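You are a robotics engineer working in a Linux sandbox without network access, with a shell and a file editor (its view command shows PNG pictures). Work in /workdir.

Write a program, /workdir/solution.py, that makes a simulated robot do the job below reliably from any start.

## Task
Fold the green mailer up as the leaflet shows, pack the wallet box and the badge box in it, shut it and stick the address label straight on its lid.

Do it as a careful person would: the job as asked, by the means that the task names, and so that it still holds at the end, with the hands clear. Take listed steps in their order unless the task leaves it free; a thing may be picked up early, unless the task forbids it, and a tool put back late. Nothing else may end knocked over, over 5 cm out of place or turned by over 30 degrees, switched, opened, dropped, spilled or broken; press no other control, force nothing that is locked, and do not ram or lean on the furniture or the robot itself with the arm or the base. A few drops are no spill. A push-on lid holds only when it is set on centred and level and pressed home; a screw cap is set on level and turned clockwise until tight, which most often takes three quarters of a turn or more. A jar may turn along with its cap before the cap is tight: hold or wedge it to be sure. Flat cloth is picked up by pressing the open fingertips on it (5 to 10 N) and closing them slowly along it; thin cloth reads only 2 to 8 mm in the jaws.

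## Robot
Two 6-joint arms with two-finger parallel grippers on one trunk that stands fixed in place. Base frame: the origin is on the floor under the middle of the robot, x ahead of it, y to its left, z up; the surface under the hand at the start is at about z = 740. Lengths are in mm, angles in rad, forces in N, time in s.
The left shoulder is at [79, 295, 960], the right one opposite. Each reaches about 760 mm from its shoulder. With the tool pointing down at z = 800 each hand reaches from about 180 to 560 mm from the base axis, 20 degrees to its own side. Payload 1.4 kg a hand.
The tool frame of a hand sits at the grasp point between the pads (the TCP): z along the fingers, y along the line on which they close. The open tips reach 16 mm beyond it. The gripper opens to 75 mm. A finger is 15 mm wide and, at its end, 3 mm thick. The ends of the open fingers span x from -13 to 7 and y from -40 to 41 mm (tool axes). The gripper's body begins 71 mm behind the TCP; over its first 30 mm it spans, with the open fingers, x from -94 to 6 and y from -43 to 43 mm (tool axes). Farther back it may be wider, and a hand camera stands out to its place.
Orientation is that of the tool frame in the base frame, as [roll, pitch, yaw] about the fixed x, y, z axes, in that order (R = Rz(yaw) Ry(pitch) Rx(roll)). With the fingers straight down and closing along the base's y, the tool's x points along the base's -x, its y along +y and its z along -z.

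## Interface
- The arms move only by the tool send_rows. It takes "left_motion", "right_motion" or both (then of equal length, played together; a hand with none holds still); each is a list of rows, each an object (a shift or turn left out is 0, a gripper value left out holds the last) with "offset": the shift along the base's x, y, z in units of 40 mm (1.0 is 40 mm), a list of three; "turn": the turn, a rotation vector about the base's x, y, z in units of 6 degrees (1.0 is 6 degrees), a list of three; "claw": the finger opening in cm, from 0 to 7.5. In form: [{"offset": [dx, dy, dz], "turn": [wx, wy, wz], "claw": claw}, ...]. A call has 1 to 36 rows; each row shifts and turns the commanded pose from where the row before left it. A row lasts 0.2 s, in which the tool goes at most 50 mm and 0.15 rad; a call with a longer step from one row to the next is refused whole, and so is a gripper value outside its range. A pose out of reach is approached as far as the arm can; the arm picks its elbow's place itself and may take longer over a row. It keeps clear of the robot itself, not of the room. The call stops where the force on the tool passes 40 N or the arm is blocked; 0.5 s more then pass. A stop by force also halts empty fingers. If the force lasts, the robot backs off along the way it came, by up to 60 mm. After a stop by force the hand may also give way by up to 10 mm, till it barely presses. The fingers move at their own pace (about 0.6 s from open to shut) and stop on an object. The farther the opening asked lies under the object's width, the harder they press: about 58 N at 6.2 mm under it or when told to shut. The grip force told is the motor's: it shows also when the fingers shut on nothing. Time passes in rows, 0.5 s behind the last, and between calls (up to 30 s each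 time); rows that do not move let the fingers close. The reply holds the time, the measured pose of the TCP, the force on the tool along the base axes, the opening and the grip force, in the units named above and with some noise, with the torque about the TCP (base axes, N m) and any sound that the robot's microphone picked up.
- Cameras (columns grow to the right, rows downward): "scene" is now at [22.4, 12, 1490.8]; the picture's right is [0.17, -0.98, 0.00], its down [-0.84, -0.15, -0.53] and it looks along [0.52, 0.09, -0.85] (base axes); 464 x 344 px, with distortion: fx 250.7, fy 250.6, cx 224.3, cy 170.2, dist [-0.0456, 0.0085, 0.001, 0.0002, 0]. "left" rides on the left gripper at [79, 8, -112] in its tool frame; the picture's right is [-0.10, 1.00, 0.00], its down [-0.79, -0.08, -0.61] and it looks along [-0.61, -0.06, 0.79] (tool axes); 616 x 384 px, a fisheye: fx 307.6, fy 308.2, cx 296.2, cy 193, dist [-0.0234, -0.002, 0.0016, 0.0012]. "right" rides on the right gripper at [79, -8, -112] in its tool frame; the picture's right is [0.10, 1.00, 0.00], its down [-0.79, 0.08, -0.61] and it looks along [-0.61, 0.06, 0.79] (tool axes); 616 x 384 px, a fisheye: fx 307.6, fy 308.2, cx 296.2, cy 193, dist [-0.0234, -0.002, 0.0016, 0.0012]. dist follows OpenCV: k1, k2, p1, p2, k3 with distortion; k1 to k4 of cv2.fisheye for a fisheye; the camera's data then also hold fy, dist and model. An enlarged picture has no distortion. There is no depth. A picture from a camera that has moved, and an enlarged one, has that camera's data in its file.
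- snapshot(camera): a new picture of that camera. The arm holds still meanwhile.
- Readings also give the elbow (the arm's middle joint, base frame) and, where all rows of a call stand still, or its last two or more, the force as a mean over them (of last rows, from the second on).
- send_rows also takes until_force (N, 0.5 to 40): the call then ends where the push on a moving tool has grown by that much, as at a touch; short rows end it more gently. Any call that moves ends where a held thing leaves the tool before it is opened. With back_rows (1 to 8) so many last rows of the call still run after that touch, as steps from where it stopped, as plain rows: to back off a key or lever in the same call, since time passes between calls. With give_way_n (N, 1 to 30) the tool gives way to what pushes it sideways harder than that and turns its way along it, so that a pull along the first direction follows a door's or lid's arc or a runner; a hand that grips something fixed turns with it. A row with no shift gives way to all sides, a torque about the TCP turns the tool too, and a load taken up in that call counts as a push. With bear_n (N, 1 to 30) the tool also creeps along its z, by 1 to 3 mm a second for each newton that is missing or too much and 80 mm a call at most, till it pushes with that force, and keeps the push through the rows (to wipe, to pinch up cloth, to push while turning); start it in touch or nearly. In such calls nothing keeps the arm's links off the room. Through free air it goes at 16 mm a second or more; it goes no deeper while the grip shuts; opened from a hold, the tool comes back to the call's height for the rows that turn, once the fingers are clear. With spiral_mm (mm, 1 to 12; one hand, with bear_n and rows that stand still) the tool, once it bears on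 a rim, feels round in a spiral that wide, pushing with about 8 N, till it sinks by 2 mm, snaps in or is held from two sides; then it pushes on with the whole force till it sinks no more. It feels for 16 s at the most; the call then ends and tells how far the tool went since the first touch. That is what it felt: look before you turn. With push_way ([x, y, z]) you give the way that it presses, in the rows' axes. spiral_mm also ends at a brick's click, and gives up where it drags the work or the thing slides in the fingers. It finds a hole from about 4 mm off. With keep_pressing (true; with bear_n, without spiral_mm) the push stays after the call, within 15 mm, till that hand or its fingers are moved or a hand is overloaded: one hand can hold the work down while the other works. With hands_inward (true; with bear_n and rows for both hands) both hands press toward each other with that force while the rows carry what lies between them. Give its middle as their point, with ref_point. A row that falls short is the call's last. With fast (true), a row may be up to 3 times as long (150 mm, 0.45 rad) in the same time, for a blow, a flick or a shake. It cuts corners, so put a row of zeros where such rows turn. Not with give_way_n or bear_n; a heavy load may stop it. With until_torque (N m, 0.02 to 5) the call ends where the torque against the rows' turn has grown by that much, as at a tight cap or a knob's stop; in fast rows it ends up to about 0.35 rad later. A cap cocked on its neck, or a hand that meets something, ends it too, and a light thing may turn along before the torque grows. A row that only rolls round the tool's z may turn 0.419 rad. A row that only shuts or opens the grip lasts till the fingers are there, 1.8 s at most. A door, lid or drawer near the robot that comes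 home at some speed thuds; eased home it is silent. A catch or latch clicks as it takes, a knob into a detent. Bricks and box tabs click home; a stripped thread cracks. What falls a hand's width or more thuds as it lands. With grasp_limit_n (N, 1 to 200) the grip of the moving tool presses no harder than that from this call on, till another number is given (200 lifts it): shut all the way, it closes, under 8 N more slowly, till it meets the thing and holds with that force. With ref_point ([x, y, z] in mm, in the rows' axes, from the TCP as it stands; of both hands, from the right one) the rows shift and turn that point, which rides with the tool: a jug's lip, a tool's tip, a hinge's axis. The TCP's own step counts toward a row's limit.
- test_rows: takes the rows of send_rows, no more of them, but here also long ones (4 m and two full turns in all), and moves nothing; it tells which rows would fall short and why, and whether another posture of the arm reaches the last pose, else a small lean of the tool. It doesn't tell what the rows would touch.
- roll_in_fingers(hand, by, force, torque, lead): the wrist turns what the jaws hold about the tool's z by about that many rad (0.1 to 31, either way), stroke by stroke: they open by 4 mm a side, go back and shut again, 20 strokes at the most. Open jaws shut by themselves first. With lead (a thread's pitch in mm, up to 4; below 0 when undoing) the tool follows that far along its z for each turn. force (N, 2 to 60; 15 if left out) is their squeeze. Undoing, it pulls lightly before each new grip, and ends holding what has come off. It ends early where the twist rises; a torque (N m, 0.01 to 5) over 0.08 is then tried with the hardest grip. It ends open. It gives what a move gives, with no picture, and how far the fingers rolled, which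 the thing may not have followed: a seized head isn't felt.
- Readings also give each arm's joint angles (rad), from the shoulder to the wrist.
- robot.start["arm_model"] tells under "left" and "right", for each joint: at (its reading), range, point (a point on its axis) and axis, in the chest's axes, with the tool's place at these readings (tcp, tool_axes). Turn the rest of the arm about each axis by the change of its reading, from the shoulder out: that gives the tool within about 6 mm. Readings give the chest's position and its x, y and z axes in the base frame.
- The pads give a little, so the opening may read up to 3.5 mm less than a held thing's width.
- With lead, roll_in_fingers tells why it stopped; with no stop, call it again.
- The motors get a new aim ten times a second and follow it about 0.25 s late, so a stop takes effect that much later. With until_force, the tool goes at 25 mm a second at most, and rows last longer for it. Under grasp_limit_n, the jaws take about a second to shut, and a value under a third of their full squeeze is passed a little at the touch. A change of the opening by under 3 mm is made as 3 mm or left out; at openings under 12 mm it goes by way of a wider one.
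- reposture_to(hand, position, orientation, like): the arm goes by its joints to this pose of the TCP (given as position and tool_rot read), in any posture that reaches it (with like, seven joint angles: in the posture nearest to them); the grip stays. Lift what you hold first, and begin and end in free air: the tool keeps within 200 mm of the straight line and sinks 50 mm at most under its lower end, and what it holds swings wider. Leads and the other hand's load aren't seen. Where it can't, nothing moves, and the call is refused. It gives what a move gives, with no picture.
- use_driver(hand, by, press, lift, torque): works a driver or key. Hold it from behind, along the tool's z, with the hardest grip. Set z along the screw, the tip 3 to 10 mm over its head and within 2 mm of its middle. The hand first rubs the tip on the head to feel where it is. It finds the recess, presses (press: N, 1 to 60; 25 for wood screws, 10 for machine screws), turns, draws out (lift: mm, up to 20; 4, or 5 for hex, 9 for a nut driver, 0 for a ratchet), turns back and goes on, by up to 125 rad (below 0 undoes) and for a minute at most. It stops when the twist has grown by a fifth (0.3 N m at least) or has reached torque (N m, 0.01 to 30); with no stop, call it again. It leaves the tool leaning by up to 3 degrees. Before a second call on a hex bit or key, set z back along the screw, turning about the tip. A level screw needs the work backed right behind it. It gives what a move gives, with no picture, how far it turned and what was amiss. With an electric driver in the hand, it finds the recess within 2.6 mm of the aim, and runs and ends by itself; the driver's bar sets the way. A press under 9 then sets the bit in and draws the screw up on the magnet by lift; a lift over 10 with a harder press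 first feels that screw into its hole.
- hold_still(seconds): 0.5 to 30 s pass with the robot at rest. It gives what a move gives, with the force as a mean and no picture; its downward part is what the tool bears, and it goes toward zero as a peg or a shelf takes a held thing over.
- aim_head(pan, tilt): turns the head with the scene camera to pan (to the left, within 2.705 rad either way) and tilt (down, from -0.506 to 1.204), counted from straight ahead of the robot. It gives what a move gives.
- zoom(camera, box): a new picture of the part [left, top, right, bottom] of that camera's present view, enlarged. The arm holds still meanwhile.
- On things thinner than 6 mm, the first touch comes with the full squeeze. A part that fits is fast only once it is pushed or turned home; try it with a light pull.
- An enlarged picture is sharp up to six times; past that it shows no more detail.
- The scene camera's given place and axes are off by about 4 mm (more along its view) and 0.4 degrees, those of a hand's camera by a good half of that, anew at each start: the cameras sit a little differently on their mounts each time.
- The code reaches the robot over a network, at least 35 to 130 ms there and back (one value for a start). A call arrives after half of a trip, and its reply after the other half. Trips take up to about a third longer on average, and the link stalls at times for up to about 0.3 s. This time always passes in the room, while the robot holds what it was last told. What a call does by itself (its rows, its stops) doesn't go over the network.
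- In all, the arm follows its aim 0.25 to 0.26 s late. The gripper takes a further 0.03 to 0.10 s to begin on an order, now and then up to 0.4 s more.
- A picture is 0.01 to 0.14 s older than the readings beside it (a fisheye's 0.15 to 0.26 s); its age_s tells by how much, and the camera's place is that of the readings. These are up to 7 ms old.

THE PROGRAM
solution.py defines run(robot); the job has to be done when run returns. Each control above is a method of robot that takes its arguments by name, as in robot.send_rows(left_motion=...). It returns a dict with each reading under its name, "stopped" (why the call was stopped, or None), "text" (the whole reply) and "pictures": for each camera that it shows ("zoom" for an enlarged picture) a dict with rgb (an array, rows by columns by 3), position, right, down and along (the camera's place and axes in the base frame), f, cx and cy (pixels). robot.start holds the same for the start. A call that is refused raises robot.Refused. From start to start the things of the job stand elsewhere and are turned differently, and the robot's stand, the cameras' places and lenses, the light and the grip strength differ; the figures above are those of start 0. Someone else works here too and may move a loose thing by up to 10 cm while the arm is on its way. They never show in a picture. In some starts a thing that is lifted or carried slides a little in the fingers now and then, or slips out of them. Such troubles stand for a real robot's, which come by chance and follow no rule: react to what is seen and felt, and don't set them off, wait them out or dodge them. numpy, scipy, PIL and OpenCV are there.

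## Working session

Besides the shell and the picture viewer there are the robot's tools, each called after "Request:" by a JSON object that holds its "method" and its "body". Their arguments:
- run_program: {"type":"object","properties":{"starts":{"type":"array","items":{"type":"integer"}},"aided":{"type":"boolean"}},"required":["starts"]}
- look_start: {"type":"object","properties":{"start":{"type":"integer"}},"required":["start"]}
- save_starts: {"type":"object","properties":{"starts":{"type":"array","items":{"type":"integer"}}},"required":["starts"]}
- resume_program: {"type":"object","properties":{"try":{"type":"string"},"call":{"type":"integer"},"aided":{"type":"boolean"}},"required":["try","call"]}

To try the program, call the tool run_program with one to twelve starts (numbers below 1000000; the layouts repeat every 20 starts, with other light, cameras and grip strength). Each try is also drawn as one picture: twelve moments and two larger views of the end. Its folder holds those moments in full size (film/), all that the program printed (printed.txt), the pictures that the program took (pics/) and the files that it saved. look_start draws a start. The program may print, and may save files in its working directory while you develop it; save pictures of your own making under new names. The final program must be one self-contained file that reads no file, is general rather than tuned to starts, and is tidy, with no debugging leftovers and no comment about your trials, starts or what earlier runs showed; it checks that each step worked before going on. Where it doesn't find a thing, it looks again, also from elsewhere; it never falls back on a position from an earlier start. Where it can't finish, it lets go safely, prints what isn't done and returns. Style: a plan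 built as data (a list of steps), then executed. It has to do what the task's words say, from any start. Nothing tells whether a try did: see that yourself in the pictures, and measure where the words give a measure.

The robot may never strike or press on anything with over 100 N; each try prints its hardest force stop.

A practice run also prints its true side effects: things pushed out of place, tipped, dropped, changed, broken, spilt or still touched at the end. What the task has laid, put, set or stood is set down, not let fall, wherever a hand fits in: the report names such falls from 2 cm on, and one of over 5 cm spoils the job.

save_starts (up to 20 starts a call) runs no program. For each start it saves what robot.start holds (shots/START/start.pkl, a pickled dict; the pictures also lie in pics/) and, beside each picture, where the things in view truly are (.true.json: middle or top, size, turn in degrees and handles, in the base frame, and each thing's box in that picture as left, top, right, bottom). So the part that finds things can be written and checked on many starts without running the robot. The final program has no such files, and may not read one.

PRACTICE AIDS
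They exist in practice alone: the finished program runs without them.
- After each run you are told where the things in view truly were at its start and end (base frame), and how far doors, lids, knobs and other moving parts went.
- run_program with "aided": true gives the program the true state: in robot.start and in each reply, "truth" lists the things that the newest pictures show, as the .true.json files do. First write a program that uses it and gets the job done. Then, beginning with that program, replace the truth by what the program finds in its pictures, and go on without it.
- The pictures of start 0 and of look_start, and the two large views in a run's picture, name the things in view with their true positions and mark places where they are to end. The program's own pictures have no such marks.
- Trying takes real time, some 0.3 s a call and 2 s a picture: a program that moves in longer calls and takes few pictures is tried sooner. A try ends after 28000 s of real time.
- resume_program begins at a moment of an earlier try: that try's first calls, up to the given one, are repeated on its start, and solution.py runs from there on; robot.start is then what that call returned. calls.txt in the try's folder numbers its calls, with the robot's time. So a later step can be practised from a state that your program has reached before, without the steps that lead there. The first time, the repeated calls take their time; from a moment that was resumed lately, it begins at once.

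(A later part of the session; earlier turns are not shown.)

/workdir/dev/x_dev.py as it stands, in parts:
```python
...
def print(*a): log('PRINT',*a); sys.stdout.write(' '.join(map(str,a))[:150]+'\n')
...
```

View /tmp/m.png

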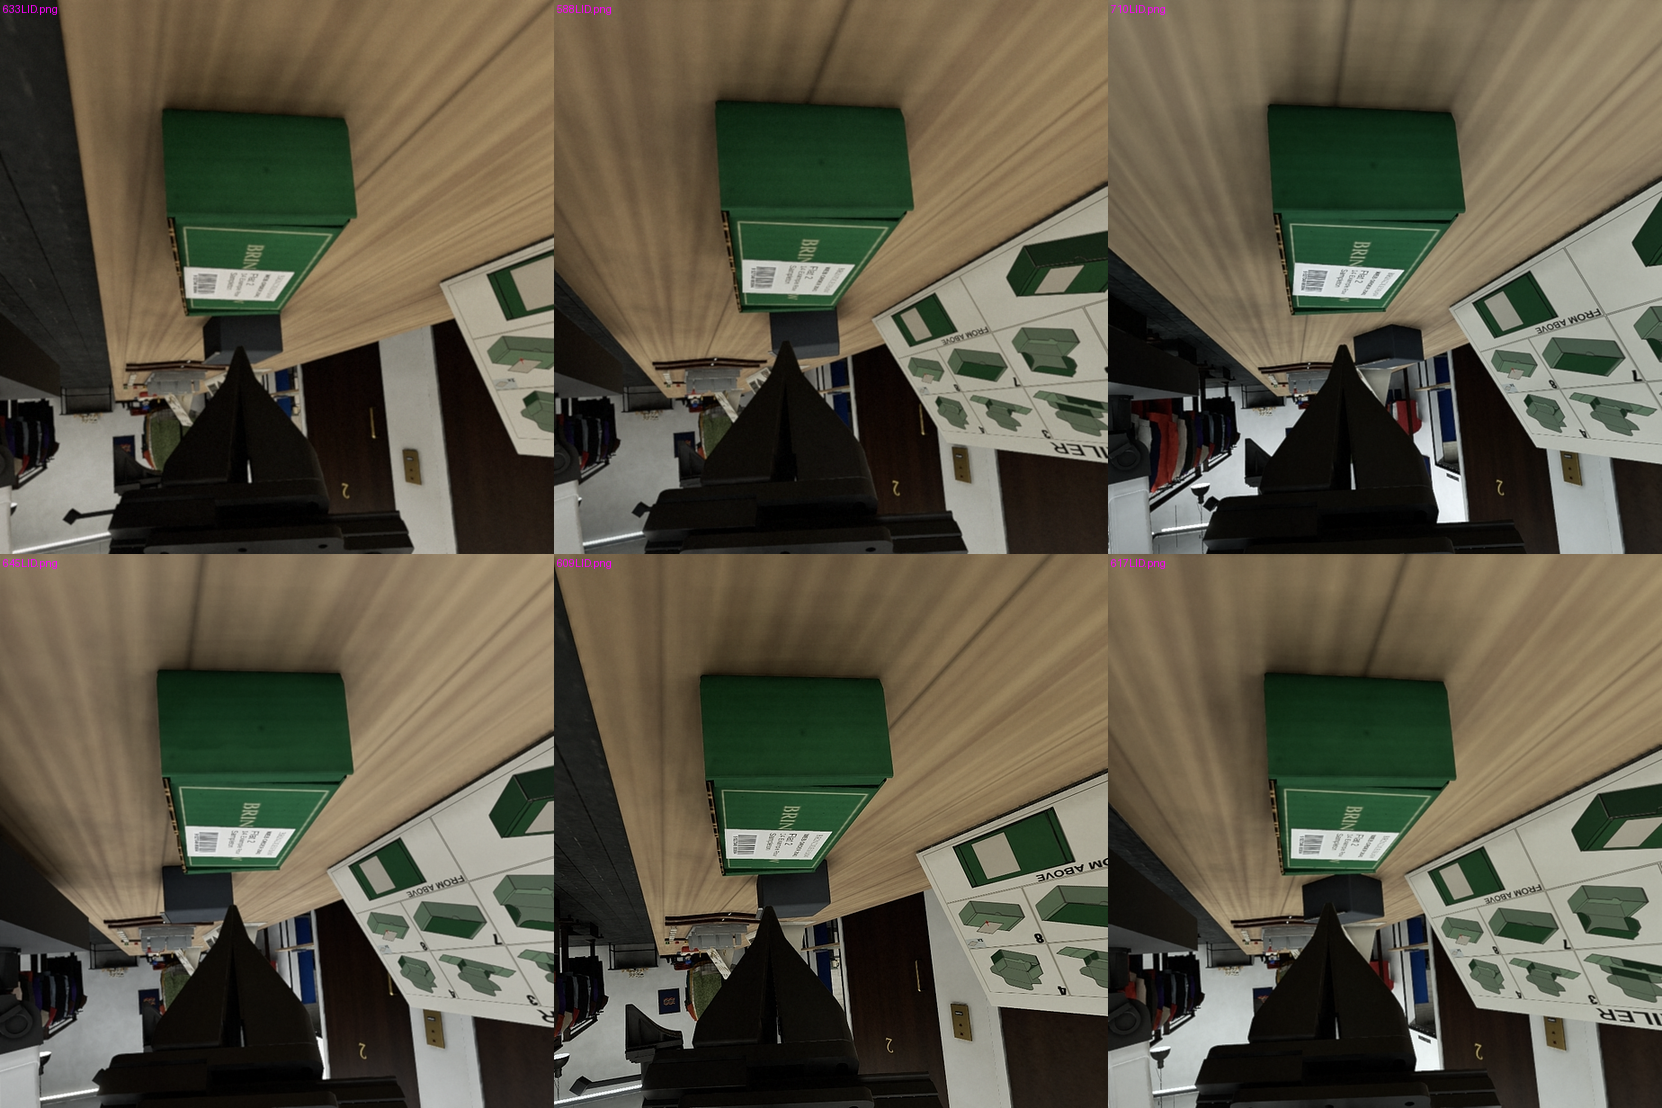

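```bash
cd /workdir; python3 - <<'E'
import cv2,numpy as np
im=cv2.imread('runs/111_start514/609LID.png'); print(im.shape)
c=im[270:400,390:600]; c=cv2.rotate(cv2.resize(c,None,fx=5,fy=5,interpolation=cv2.INTER_CUBIC),cv2.ROTATE_180); cv2.imwrite('/tmp/m.png',c)
E
```

```text
(616, 616, 3)
```

View /tmp/m.png

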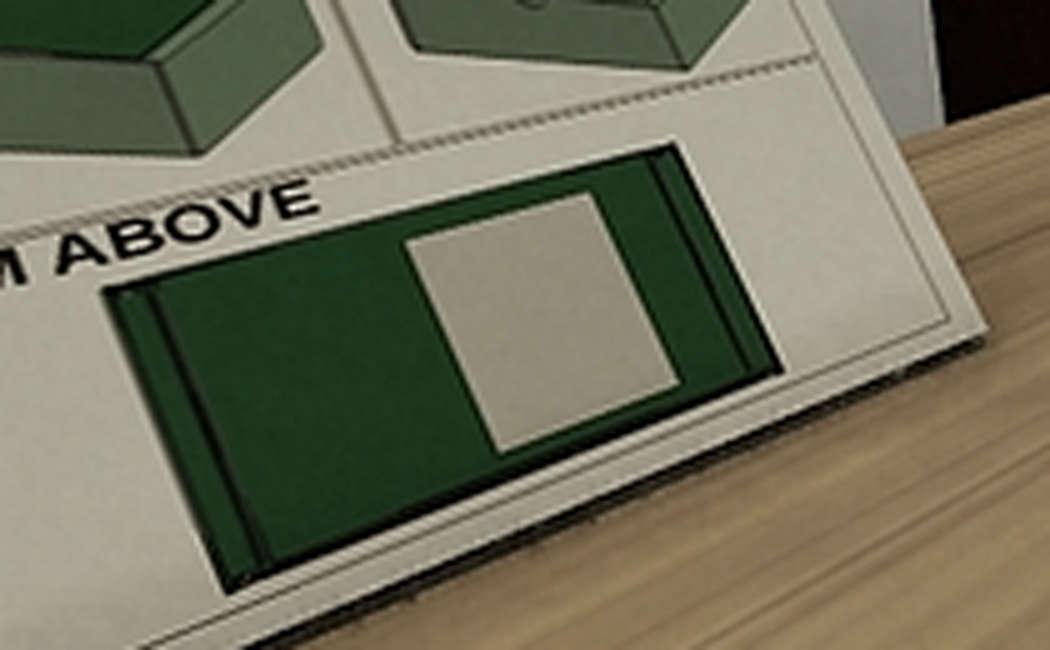

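```bash
cd /workdir; wc -l dev/*.py
```

```text
   498 dev/a_core.py
   378 dev/a_core_v1.py
   155 dev/b_blank.py
   201 dev/c_model.py
   150 dev/c_sight.py
    88 dev/c_things.py
    42 dev/cal_dev.py
   215 dev/d_hands.py
   243 dev/d_look.py
    50 dev/dbg.py
    24 dev/e1.py
    33 dev/e10.py
    37 dev/e11.py
    14 dev/e12.py
    40 dev/e13.py
    29 dev/e14.py
     7 dev/e15.py
     8 dev/e16.py
    25 dev/e17.py
     9 dev/e18.py
    20 dev/e19.py
    34 dev/e2.py
    13 dev/e20.py
    17 dev/e21.py
     8 dev/e22.py
     3 dev/e23.py
    25 dev/e24.py
    12 dev/e25.py
    11 dev/e26.py
    25 dev/e27.py
    19 dev/e28.py
    11 dev/e29.py
    27 dev/e3.py
     5 dev/e30.py
    10 dev/e31.py
     7 dev/e32.py
     5 dev/e33.py
    15 dev/e34.py
    16 dev/e35.py
    19 dev/e36.py
    22 dev/e37.py
    23 dev/e38.py
    51 dev/e4.py
     1 dev/e40.py
    42 dev/e41.py
    51 dev/e42.py
    38 dev/e43.py
    50 dev/e44.py
    30 dev/e5.py
    36 dev/e6.py
    34 dev/e7.py
    25 dev/e8.py
    24 dev/e9.py
   378 dev/e_fold.py
   149 dev/e_move.py
   244 dev/f_pack.py
   129 dev/g_label.py
   129 dev/h_plan.py
    29 dev/kin0.py
    55 dev/lib0.py
    66 dev/old_bear.py
    13 dev/old_clamp.py
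   128 dev/x_dev.py
    27 dev/x_help.py
  4322 total
```

```bash
cd /workdir; python3 -c "
import cv2,numpy as np
src=np.float32([(103,290),(676,143),(784,371),(228,594)])
dst=np.float32([(-85,53),(85,53),(85,-53),(-85,-53)])
H=cv2.getPerspectiveTransform(src,dst)
l=np.float32([[(405,242),(592,192),(679,382),(501,453)]])
p=cv2.perspectiveTransform(l,H)[0]
print(p,p.mean(0))
"; cat dev/c_things.py
```

```text
[[-10.150406  42.169506]
 [ 49.856224  41.95404 ]
 [ 49.549427 -41.676083]
 [ -9.480564 -42.535107]] [19.943672   -0.02190971]


# ---------------------------------------------------------------- seeing the other things

GOODS = {"wallet box": (85, 52, 18), "badge box": (80, 45, 17)}
COLOURS = {"wallet box": "dark", "badge box": "yellow"}
LABEL, FEEDER = (60, 85, 0), (120, 118, 75)
ON_LID = pose((12, 0, WALL))
CELL = 4.0
XS, YS = np.arange(-100, 1100, CELL), np.arange(-850, 950, CELL)


def laid_out(view, image, z=TABLE):
    """An image of a view's size laid out on a level plane; rows follow YS and columns XS."""
    x, y = np.meshgrid(XS, YS)
    return np.nan_to_num(sample(image.astype(np.float32), view.project(np.stack([x, y, 0 * x + z], -1))))


def hide(view, points, radii=None):
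    """Note that balls, or else the hull of the points, cover part of a view."""
    at = view.project(points).clip(-5000, 5000).astype(np.int32)
    if radii is None:
        cv2.fillConvexPoly(view.hidden, cv2.convexHull(at), 1)
        return
    depths = carry(inv(view.pose), points)[:, 2]
    for place, depth, radius in zip(at.tolist(), depths, radii):
        if depth > radius:
            cv2.circle(view.hidden, place, int(view.focal[0] * radius / depth + 1), 1, -1)


def spot(layers, yaws, z=TABLE):
    """Slide and turn outlines over laid-out votes. Gives the best pose and its score, which is 1 at most."""
    half = int(max(np.linalg.norm(outline, axis=1).max() for _, outline in layers) / CELL) + 5
    best = (-1.0, None)
    for yaw in yaws:
        total = 0
        for votes, outline in layers:
            shape = np.zeros((2 * half + 1,) * 2, np.uint8)
            cv2.fillPoly(shape, [np.round(outline @ flat(0, 0, yaw)[:2, :2].T / CELL + half).astype(np.int32)], 1)
            stamp = shape - 0.7 * (cv2.dilate(shape, np.ones((7, 7))) - shape)
            total = total + cv2.matchTemplate(votes, stamp.astype(np.float32), cv2.TM_CCORR) / (shape + stamp * (stamp < 0) * -1).sum()
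        _, score, _, (col, row) = cv2.minMaxLoc(total / len(layers))
        if score > best[0]:
            best = (score, flat(XS[col + half], YS[row + half], yaw, z))
    return best[::-1]


def match(view, votes, corners, guess):
    """Slide and turn a convex thing till it covers the most votes. Gives its pose and the mean vote on it."""
    def covered(place):
        shape = np.zeros(votes.shape, np.uint8)
        at = view.project(carry(place, corners)).clip(-2000, 2000)
        cv2.fillConvexPoly(shape, cv2.convexHull(np.round(at * 16).astype(np.int32)), 255, cv2.LINE_AA, 4)
        return (votes * shape).sum(), shape.sum() + 1

    moves = np.array([(x, y, 0, 0, 0, yaw / 45) for x in (0, -1, 1) for y in (0, -1, 1) for yaw in (0, -1, 1)])
    for step in (8, 8, 4, 4, 2, 2, 1, 1, 0.5, 0.5, 0.25):
        guess = max((nudged(guess, move * step) for move in moves), key=lambda place: covered(place)[0])
    return guess, np.divide(*covered(guess))


def table_edges(view):
    """The x of the table's near edge and the y of its left one."""
    tints = Tints(view)
    top = laid_out(view, (tints.wood + tints.green + tints.yellow - 0.5) * tints.known)
    near = XS[top[np.abs(YS - 100) < 350][:, XS < 450].sum(0)[::-1].cumsum()[::-1].argmax()]
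    return near, YS[YS > 0][top[YS > 0][:, np.abs(XS - near - 200) < 180].sum(1).cumsum().argmax()]


def spot_leaflet(view, blank):
    """The pose of the white leaflet that stands behind the flat blank, 60 mm behind its foot."""
    tints, within = Tints(view), (np.abs(XS - blank[0, 3] - 470) < 220) * (np.abs(YS - 50) < 550)[:, None]
    paper = np.minimum(4 * tints.white + tints.green, 1)
    votes = laid_out(view, (paper - 3 * (1 - paper) * tints.wood) * tints.known) * within
    return spot([(votes, block("leaflet", pose(), (420, 120, 0)).outline)], range(-102, -77, 3))


def spot_label(view, within):
    tints, top = Tints(view), TABLE + FEEDER[2]
    white, dark = (laid_out(view, (2 * tint - 1) * tints.known, top) * within for tint in (tints.white, tints.dark))
    around = np.array([(-60, -19), (-32, -19), (-32, 44), (32, 44), (32, -19), (60, -19), (60, 99), (-60, 99)])
    return spot([(white, block("label", pose(), LABEL).outline), (dark, around)], range(-180, 180, 5), top)


def spot_box(view, name, within):
    size = GOODS[name]
    votes = laid_out(view, Tints(view).votes(COLOURS[name]), TABLE + size[2] / 2) * within
    return spot([(votes, block(name, pose(), size).outline)], range(0, 180, 6))
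```

```bash
cd /workdir; cat dev/g_label.py; cat dev/h_plan.py; ls runs/111_start500 | head -30; ls runs/111_start500/film
```

```text
# ---------------------------------------------------------------- the label

class Pinch:
    """The jaws on the label's free end, in its frame, with the fingers turned from its length by a slant."""

    def __init__(self, slant, face):
        self.slant, self.along = slant, turn(UP, slant) @ (0, 1, 0)
        self.point = np.array([14 * np.sin(np.radians(slant)), -28.5, 0])
        self.grip = hand(self.point, self.along, face * np.cross(self.along, UP))

    def tool(self, pitch, height=0.0, back=0.0, width=0.0):
        """The pose with the fingers pitched down and the lower fingertip at a height over the pinch."""
        tipped = about(self.point, np.cross(UP, self.along), pitch)
        return pose(height * UP - back * self.along + width / 2 * tipped[:3, 2]) @ tipped @ self.grip

    def picking(self, pitch):
        under = 14 * np.tan(np.radians(pitch)) + 6
        width = max((under + 10) / np.cos(np.radians(pitch)), 26)
        steps = [(-under, 40, width), (-under, 0, width), (-2, 0, width), (0, 0, 0), (15, -4, 0), (35, -9, 0), (70, -19, 0)]
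        return np.array([self.tool(pitch, *step) for step in steps]), [step[2] for step in steps]

    def laying(self, pitch):
        hover = 82 * np.sin(np.radians(pitch)) + 10
        return np.array([self.tool(pitch, *step) for step in ((hover + 25, 0), (hover, 0), (11, 0), (6, 0), (9, 0), (9, 24), (35, 28))])


def best_pitch(hands, frame, paths, widths, touched=()):
    """The merit and the ease of the best of some paths of the right hand, which get steeper, and its index."""
    scores = hands.rate("right", frame @ np.array(paths), widths, touched=touched)
    merits = np.minimum(scores, 0.8) - 0.06 * np.arange(len(paths))
    return merits.max(), scores[merits.argmax()], merits.argmax()


def plan_label(hands):
    """The best pinch for both taking the label and laying it, with the ease and the hand's pitch for each."""
    options, picks, lays = [], (20, 30, 40, 50), (20, 28, 36)
    for pinch in [hands.pinch] if hands.pinch else [Pinch(slant, face) for slant in range(-75, 76, 15) for face in (1, -1)]:
        paths, widths = zip(*map(pinch.picking, picks))
        picking = best_pitch(hands, hands.label, paths, np.max(widths, 0), ("feeder", "label"))
        if picking[1] > -0.3:
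            laying = best_pitch(hands, hands.mailer.place @ ON_LID, list(map(pinch.laying, lays)), 0, ("lid", "flap", "front wall"))
            options.append((min(picking[0], laying[0]) + 0.3 * (picking[0] + laying[0]) - abs(pinch.slant) / 400,
                            min(picking[1], laying[1]), pinch, picks[picking[2]], lays[laying[2]]))
    return max(options, key=lambda option: option[0], default=(0, -1, None, 0, 0))[1:]


def take_label(hands, pinch, pitch):
    """Pinch the label's free end and peel it off the feeder. If the arm hides it there, look again without the arm."""
    rig, label, (path, widths) = hands.rig, hands.label, pinch.picking(pitch)
    behind, under, touch, shut, *peel = label @ path
    hands.travel("right", behind, widths[0])
    place = close_look(hands, rig.scene, block("label", label, LABEL), "white")
    if place is None or np.linalg.norm(gap(place, label)) > 8:
        hands.draw_back("right")
        find_label(hands)
        if np.linalg.norm(gap(hands.label, label)) > 5:
            raise Trouble("the label isn't where it was")
        hands.travel("right", behind, widths[0])
    rig.settle("right", 2, 2)
    rig.move({"right": [under, touch, Mark(shut, 0, rows=8, gradual=True), Mark(shut, rows=3)]}, step=6, grasp_limit_n=25)
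    hands.pinch = pinch
    hands.things.pop("label", None)
    rig.move({"right": peel}, step=5)


def aim_label(hands, hover, low):
    """Lower the label till it nearly lies on the lid, and put it straight there. Gives the motion that this took."""
    rig, fix, outline = hands.rig, np.eye(4), block("label", pose(), LABEL).corners()[:4]
    view = watch(hands, carry(hands.mailer.place @ ON_LID, rim(outline[:, :2])[0]), low)
    for tool, height in ((hover, 25), (low, 2), (low, 2), (low, 2), (low, 2)):
        rig.move({"right": [fix @ tool]}, step=6)
        rig.settle("right")
        close = rig.zoom(view, block("mailer", hands.mailer.place, (170, 110, WALL + 20)).corners())
        misfit, mailer = Fit(close, hands.mailer, (), PANELS).best([(0, 0, 0)])
        if misfit > 0.12 or np.linalg.norm(gap(mailer.place, hands.mailer.place)) > 20:
            raise Trouble("the mailer isn't where it was")
        meant = raised(mailer.place @ ON_LID, height)
        seen, share = match(close, Tints(without_arms(hands, close)).votes("white"), outline, meant)
        if share < -0.15:
            hands.pinch = None
            raise Trouble("the label isn't between the fingers")
        hands.mailer, off = mailer, gap(seen, meant) * (share > 0.2)
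        if tool is low and np.linalg.norm(off[:3]) < 4 and abs(off[5]) < 0.02:
            break
        fix = nudged(seen, off * (1, 1, 0, 0, 0, tool is low)) @ inv(seen) @ fix
    return fix


def lay_label(hands):
    """Lay the label on the lid, and let it go once the other hand holds it down."""
    rig, place = hands.rig, hands.mailer.place
    score, pinch, pick, lay = plan_label(hands)
    hands.need(score, "take the label to the lid")
    above, hover, low, *leaving = place @ ON_LID @ pinch.laying(lay)
    hold, room = hands.find_hold("left", [(12, 17)], [], filling(hands.arms["right"], np.array(leaving)) + (0, 0, 0, 6), 30)
    hands.need(room, "hold the label down")
    if hands.pinch is None:
        take_label(hands, pinch, pick)
    hands.travel("right", above)
    down, opened, away, off = aim_label(hands, hover, low) @ leaving
    holding_down = hands.mailer.place @ inv(place) @ hold.tool
    hands.travel("left", raised(holding_down, 35), hold.claw)
    rig.move({"right": [down], "left": [raised(holding_down, 18)]}, step=4)
    hands.pinch = None
    try:
        hands.bear("left", holding_down, 8)
    finally:
        rig.move({"right": [Mark(down, 8, rows=3), opened, away, off]}, step=4, slips=1)
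    hands.let_go("left")


def smooth_label(hands):
    """Dab the label down all over, from its middle outward, while the other hand keeps the mailer still."""
    spots = sorted(((x, y) for x in range(-24, 25, 12) for y in np.linspace(-37, 37, 7)), key=np.linalg.norm)
    places = carry(hands.label, np.c_[spots, np.zeros(len(spots))])
    hold, room = hands.find_hold("left", [(-55, 0)], [], np.c_[places + 10 * UP, np.full(len(spots), 8)], 50)
    rots = ROTATIONS[ROTATIONS[:, 2, 2] < -0.75]
    scores = hands.rate("right", np.stack([hand_on(rots, place) for place in places[-4:]], 1), 0,
                        other=filling(hands.arms["left"], hold.tool, 50))
    best = (np.minimum(scores, 0.8) - rots[:, 2, 2]).argmax()
    hands.need(min(room, scores[best]), "smooth the label")
    tools = [hand_on(rots[best], place) for place in places]
    hands.press("left", hold, 10)
    hands.travel("right", raised(tools[0], 20))
    hands.rig.move({"right": [mark for tool in tools for mark in (
        raised(tool, 8), Mark(tool, force=-1.5 * UP, rows=4), Mark(tool, force=-7 * UP, rows=2), Mark(tool, force=-7 * UP),
        Mark(raised(tool, 8), rows=2))]}, step=20)


# ---------------------------------------------------------------- the plan

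class Step(NamedTuple):
    """Something to do: the act with its arguments, and how to see and to tell that it is done.

    done gets the hands and the number of tries made; without it, a step is done once its act has gone through."""
    what: str
    act: tuple
    done: object = None
    creases: tuple = ()
    place: tuple = None
    see: tuple = ()
    tries: int = 4


def folded(least, relent=0):
    """The check that one of some creases is folded as far as given; each try lowers the demand by some degrees."""
    return lambda hands, tries: any(hands.mailer.angles[name] >= angle - relent * tries for name, angle in least.items())


def parked(name):
    return lambda hands, tries: parking(hands, name, hands.things[name].frame[:3, 3]) < 25 * (1 + tries)


def packed(name):
    return lambda hands, tries: name not in hands.things


def latched(wall):
    return lambda hands, tries: wall in hands.latched


def pressed_home(hands, tries):
    return tries > 0 and hands.mailer.angles["lid"] >= 86


def label_on_lid(hands, tries):
    return np.linalg.norm(gap(hands.label, hands.mailer.place @ ON_LID)[:3]) < 40


def make_plan():
    """The steps in groups. Within a group, a step that has come undone is done again."""
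    middle, ears = (410, 10, -90), [f"{side} {end} ear" for side in SIDES for end in ("front", "back")]
    plan = [
        [Step("find the things and where the hands truly are", (survey,))],
        [Step(f"slide the {name} aside", (park, name), parked(name), see=(find_boxes,)) for name in GOODS],
        [Step("crease the front wall", (lift_edge, "front wall", (-30, 30, -45, 45), 45),
              folded({"front wall": 18}, 1), ("front wall",), (365, 20, -80)),
         Step("crease the left wing", (lift_edge, "left wing", (14,), 40),
              folded({"left wing": 15, "back wall": 30}, 1), ("left wing",), (365, 20, -80)),
         Step("stand the back wall up", (swing_wall, "back wall"),
              folded({"back wall": 76}, 3), ("back wall", "lid", "left wing", "right wing"), (380, 20, -80))],
        [Step("stand the front wall up", (swing_wall, "front wall"),
              folded({"front wall": 82}, 3), ("front wall", "left front ear", "right front ear"), (420, 15, -100))],
        [Step(f"fold the {ear} in", (fold_ear, *ear.split()[:2]), folded({ear: 72}, 3), (ear,), (395, 10, -90)) for ear in ears]]
    for side in SIDES:
        outer, top, inner = walls = tuple(side_walls(side))
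        plan.append([
            Step(f"crease the {inner}", (lift_edge, inner, (25, -25), 33, 0.5), folded({inner: 12, top: 9, outer: 15}, 1), (inner,), middle),
            *(Step(f"tip the {end} wall upright", (tip_wall, end), folded({f"{end} wall": least}, 4), (f"{end} wall",), middle)
              for end, least in (("back", 75), ("front", 80)) if side == "left"),
            Step(f"close the {side} side", (close_side, side), latched(outer), walls + tuple(ears), middle)])
    plan += [[Step(f"pack the {name}", (pack, name), packed(name), place=(385, 10, -90), see=(partial(look_for_box, name=name),))] for name in GOODS]
    bend = Step("bend the lid down", (bend_lid,), folded({"lid": 38}, 2), ("lid",), middle, (look_at_lid,))
    tuck = Step("tuck the flap in", (tuck_lid,), folded({"lid": 62}), ("lid",), middle, (look_at_lid,))
    press = Step("press the lid home", (press_lid,), pressed_home, ("lid",), middle, (look_at_lid,))
    lay = Step("lay the label on the lid", (lay_label,), label_on_lid, ("lid",), middle, (look_for_label,))
    smooth = Step("smooth the label down", (smooth_label,), None, ("lid",), middle, (look_for_label, look_at_lid))
    tabs = [Step(f"fold the {tab}", (fold_tab, side, tab), folded({tab: least, "lid": 38}, 2), (tab, "lid"), middle)
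            for side, tab, least in (("right", "flap", 62), ("left", "left wing", 89), ("right", "right wing", 89))]
    return plan + [[*tabs, bend, tuck, press], [lay, smooth, bend, tuck, press._replace(done=folded({"lid": 86}))]]


def survey(hands):
    hands.rig.move({side: [Mark(hands.home(side), 0)] * 2 for side in SIDES})
    find_blank(hands)
    calibrate(hands)
    find_label(hands)
    find_boxes(hands)


def attempt(hands, step):
    """Try a step once and look at what came of it. Tells whether its act went through."""
    before, through = hands.mailer, True
    try:
        for _ in range(4):
            if step.place is None or hands.pinch or not make_room(hands, step.place, *step.act):
                break
            hands.clear()
            look(hands)
        before = hands.mailer
        step.act[0](hands, *step.act[1:])
    except Trouble as trouble:
        print(f"Trying to {step.what}: {trouble}.")
        through = False
    hands.clear(upset=not through)
    if before is not None:
        look(hands, before, step.creases)
    for see in step.see:
        see(hands)
    return through


def execute(hands, plan):
    """Work the groups off, taking each from the plan when all its steps are done."""
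    while plan:
        tries, through = dict.fromkeys((step.what for step in plan[0]), 0), set()
        while step := next((step for step in plan[0] if not (
                step.done(hands, tries[step.what]) if step.done else step.what in through)), None):
            if tries[step.what] == step.tries:
                raise Trouble(f"{step.tries} tries to {step.what} have failed")
            for arm in hands.arms.values():
                arm.shunned = arm.shunned if tries[step.what] else []
            tries[step.what] += 1
            if attempt(hands, step):
                through.add(step.what)
        del plan[0]


def run(robot):
    hands, plan = Hands(Rig(robot)), make_plan()
    try:
        execute(hands, plan)
        print("The mailer is packed, shut and labelled.")
    except (Trouble, robot.Refused) as trouble:
        hands.clear(upset=True)
        print(f"Stopped, as {trouble}. Not done: {'; '.join(step.what for group in plan for step in group)}.")
042.pkl
042over.png
042over.view
056SEEN.png
056SEEN.view
060.pkl
083.pkl
083SEEN.png
083SEEN.view
103.pkl
103SEEN.png
103SEEN.view
115SEEN.png
115SEEN.view
126.pkl
126SEEN.png
126SEEN.view
140SEEN.png
140SEEN.view
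151.pkl
151SEEN.png
151SEEN.view
163SEEN.png
163SEEN.view
174.pkl
174SEEN.png
174SEEN.view
187.pkl
187SEEN.png
187SEEN.view
00_0s.png
01_51s.png
02_111s.png
03_169s.png
04_394s.png
05_645s.png
06_904s.png
07_1128s.png
08_1565s.png
09_1876s.png
10_2386s.png
11_2409s.png
```

```bash
cd /workdir; ls runs/111_start500 | grep -v -E 'pkl|SEEN|view' | head -20; ls runs | tail -20; ls shots | head -30; ls /tmp/*.png | tail -20
```

```text
042over.png
427over.png
439over.png
447over.png
540LID.png
566LID.png
576LID.png
588aim.png
593aim.png
596aim.png
633LID.png
calls.txt
film
film.png
log.txt
pics
printed.txt
scene.png
solution.py
110_start405
110_start407
110_start408
110_start409
110_start412
110_start415
110_start417
110_start419
111_start500
111_start501
111_start502
111_start504
111_start505
111_start506
111_start510
111_start511
111_start513
111_start514
111_start516
111_start518
0
1
10
11
12
13
14
15
16
17
18
19
2
3
4
5
6
7
8
9
/tmp/t0.png
/tmp/t1.png
/tmp/t10.png
/tmp/t11.png
/tmp/t12.png
/tmp/t13.png
/tmp/t14.png
/tmp/t15.png
/tmp/t16.png
/tmp/t17.png
/tmp/t18.png
/tmp/t19.png
/tmp/t2.png
/tmp/t3.png
/tmp/t4.png
/tmp/t5.png
/tmp/t6.png
/tmp/t7.png
/tmp/t8.png
/tmp/t9.png
```

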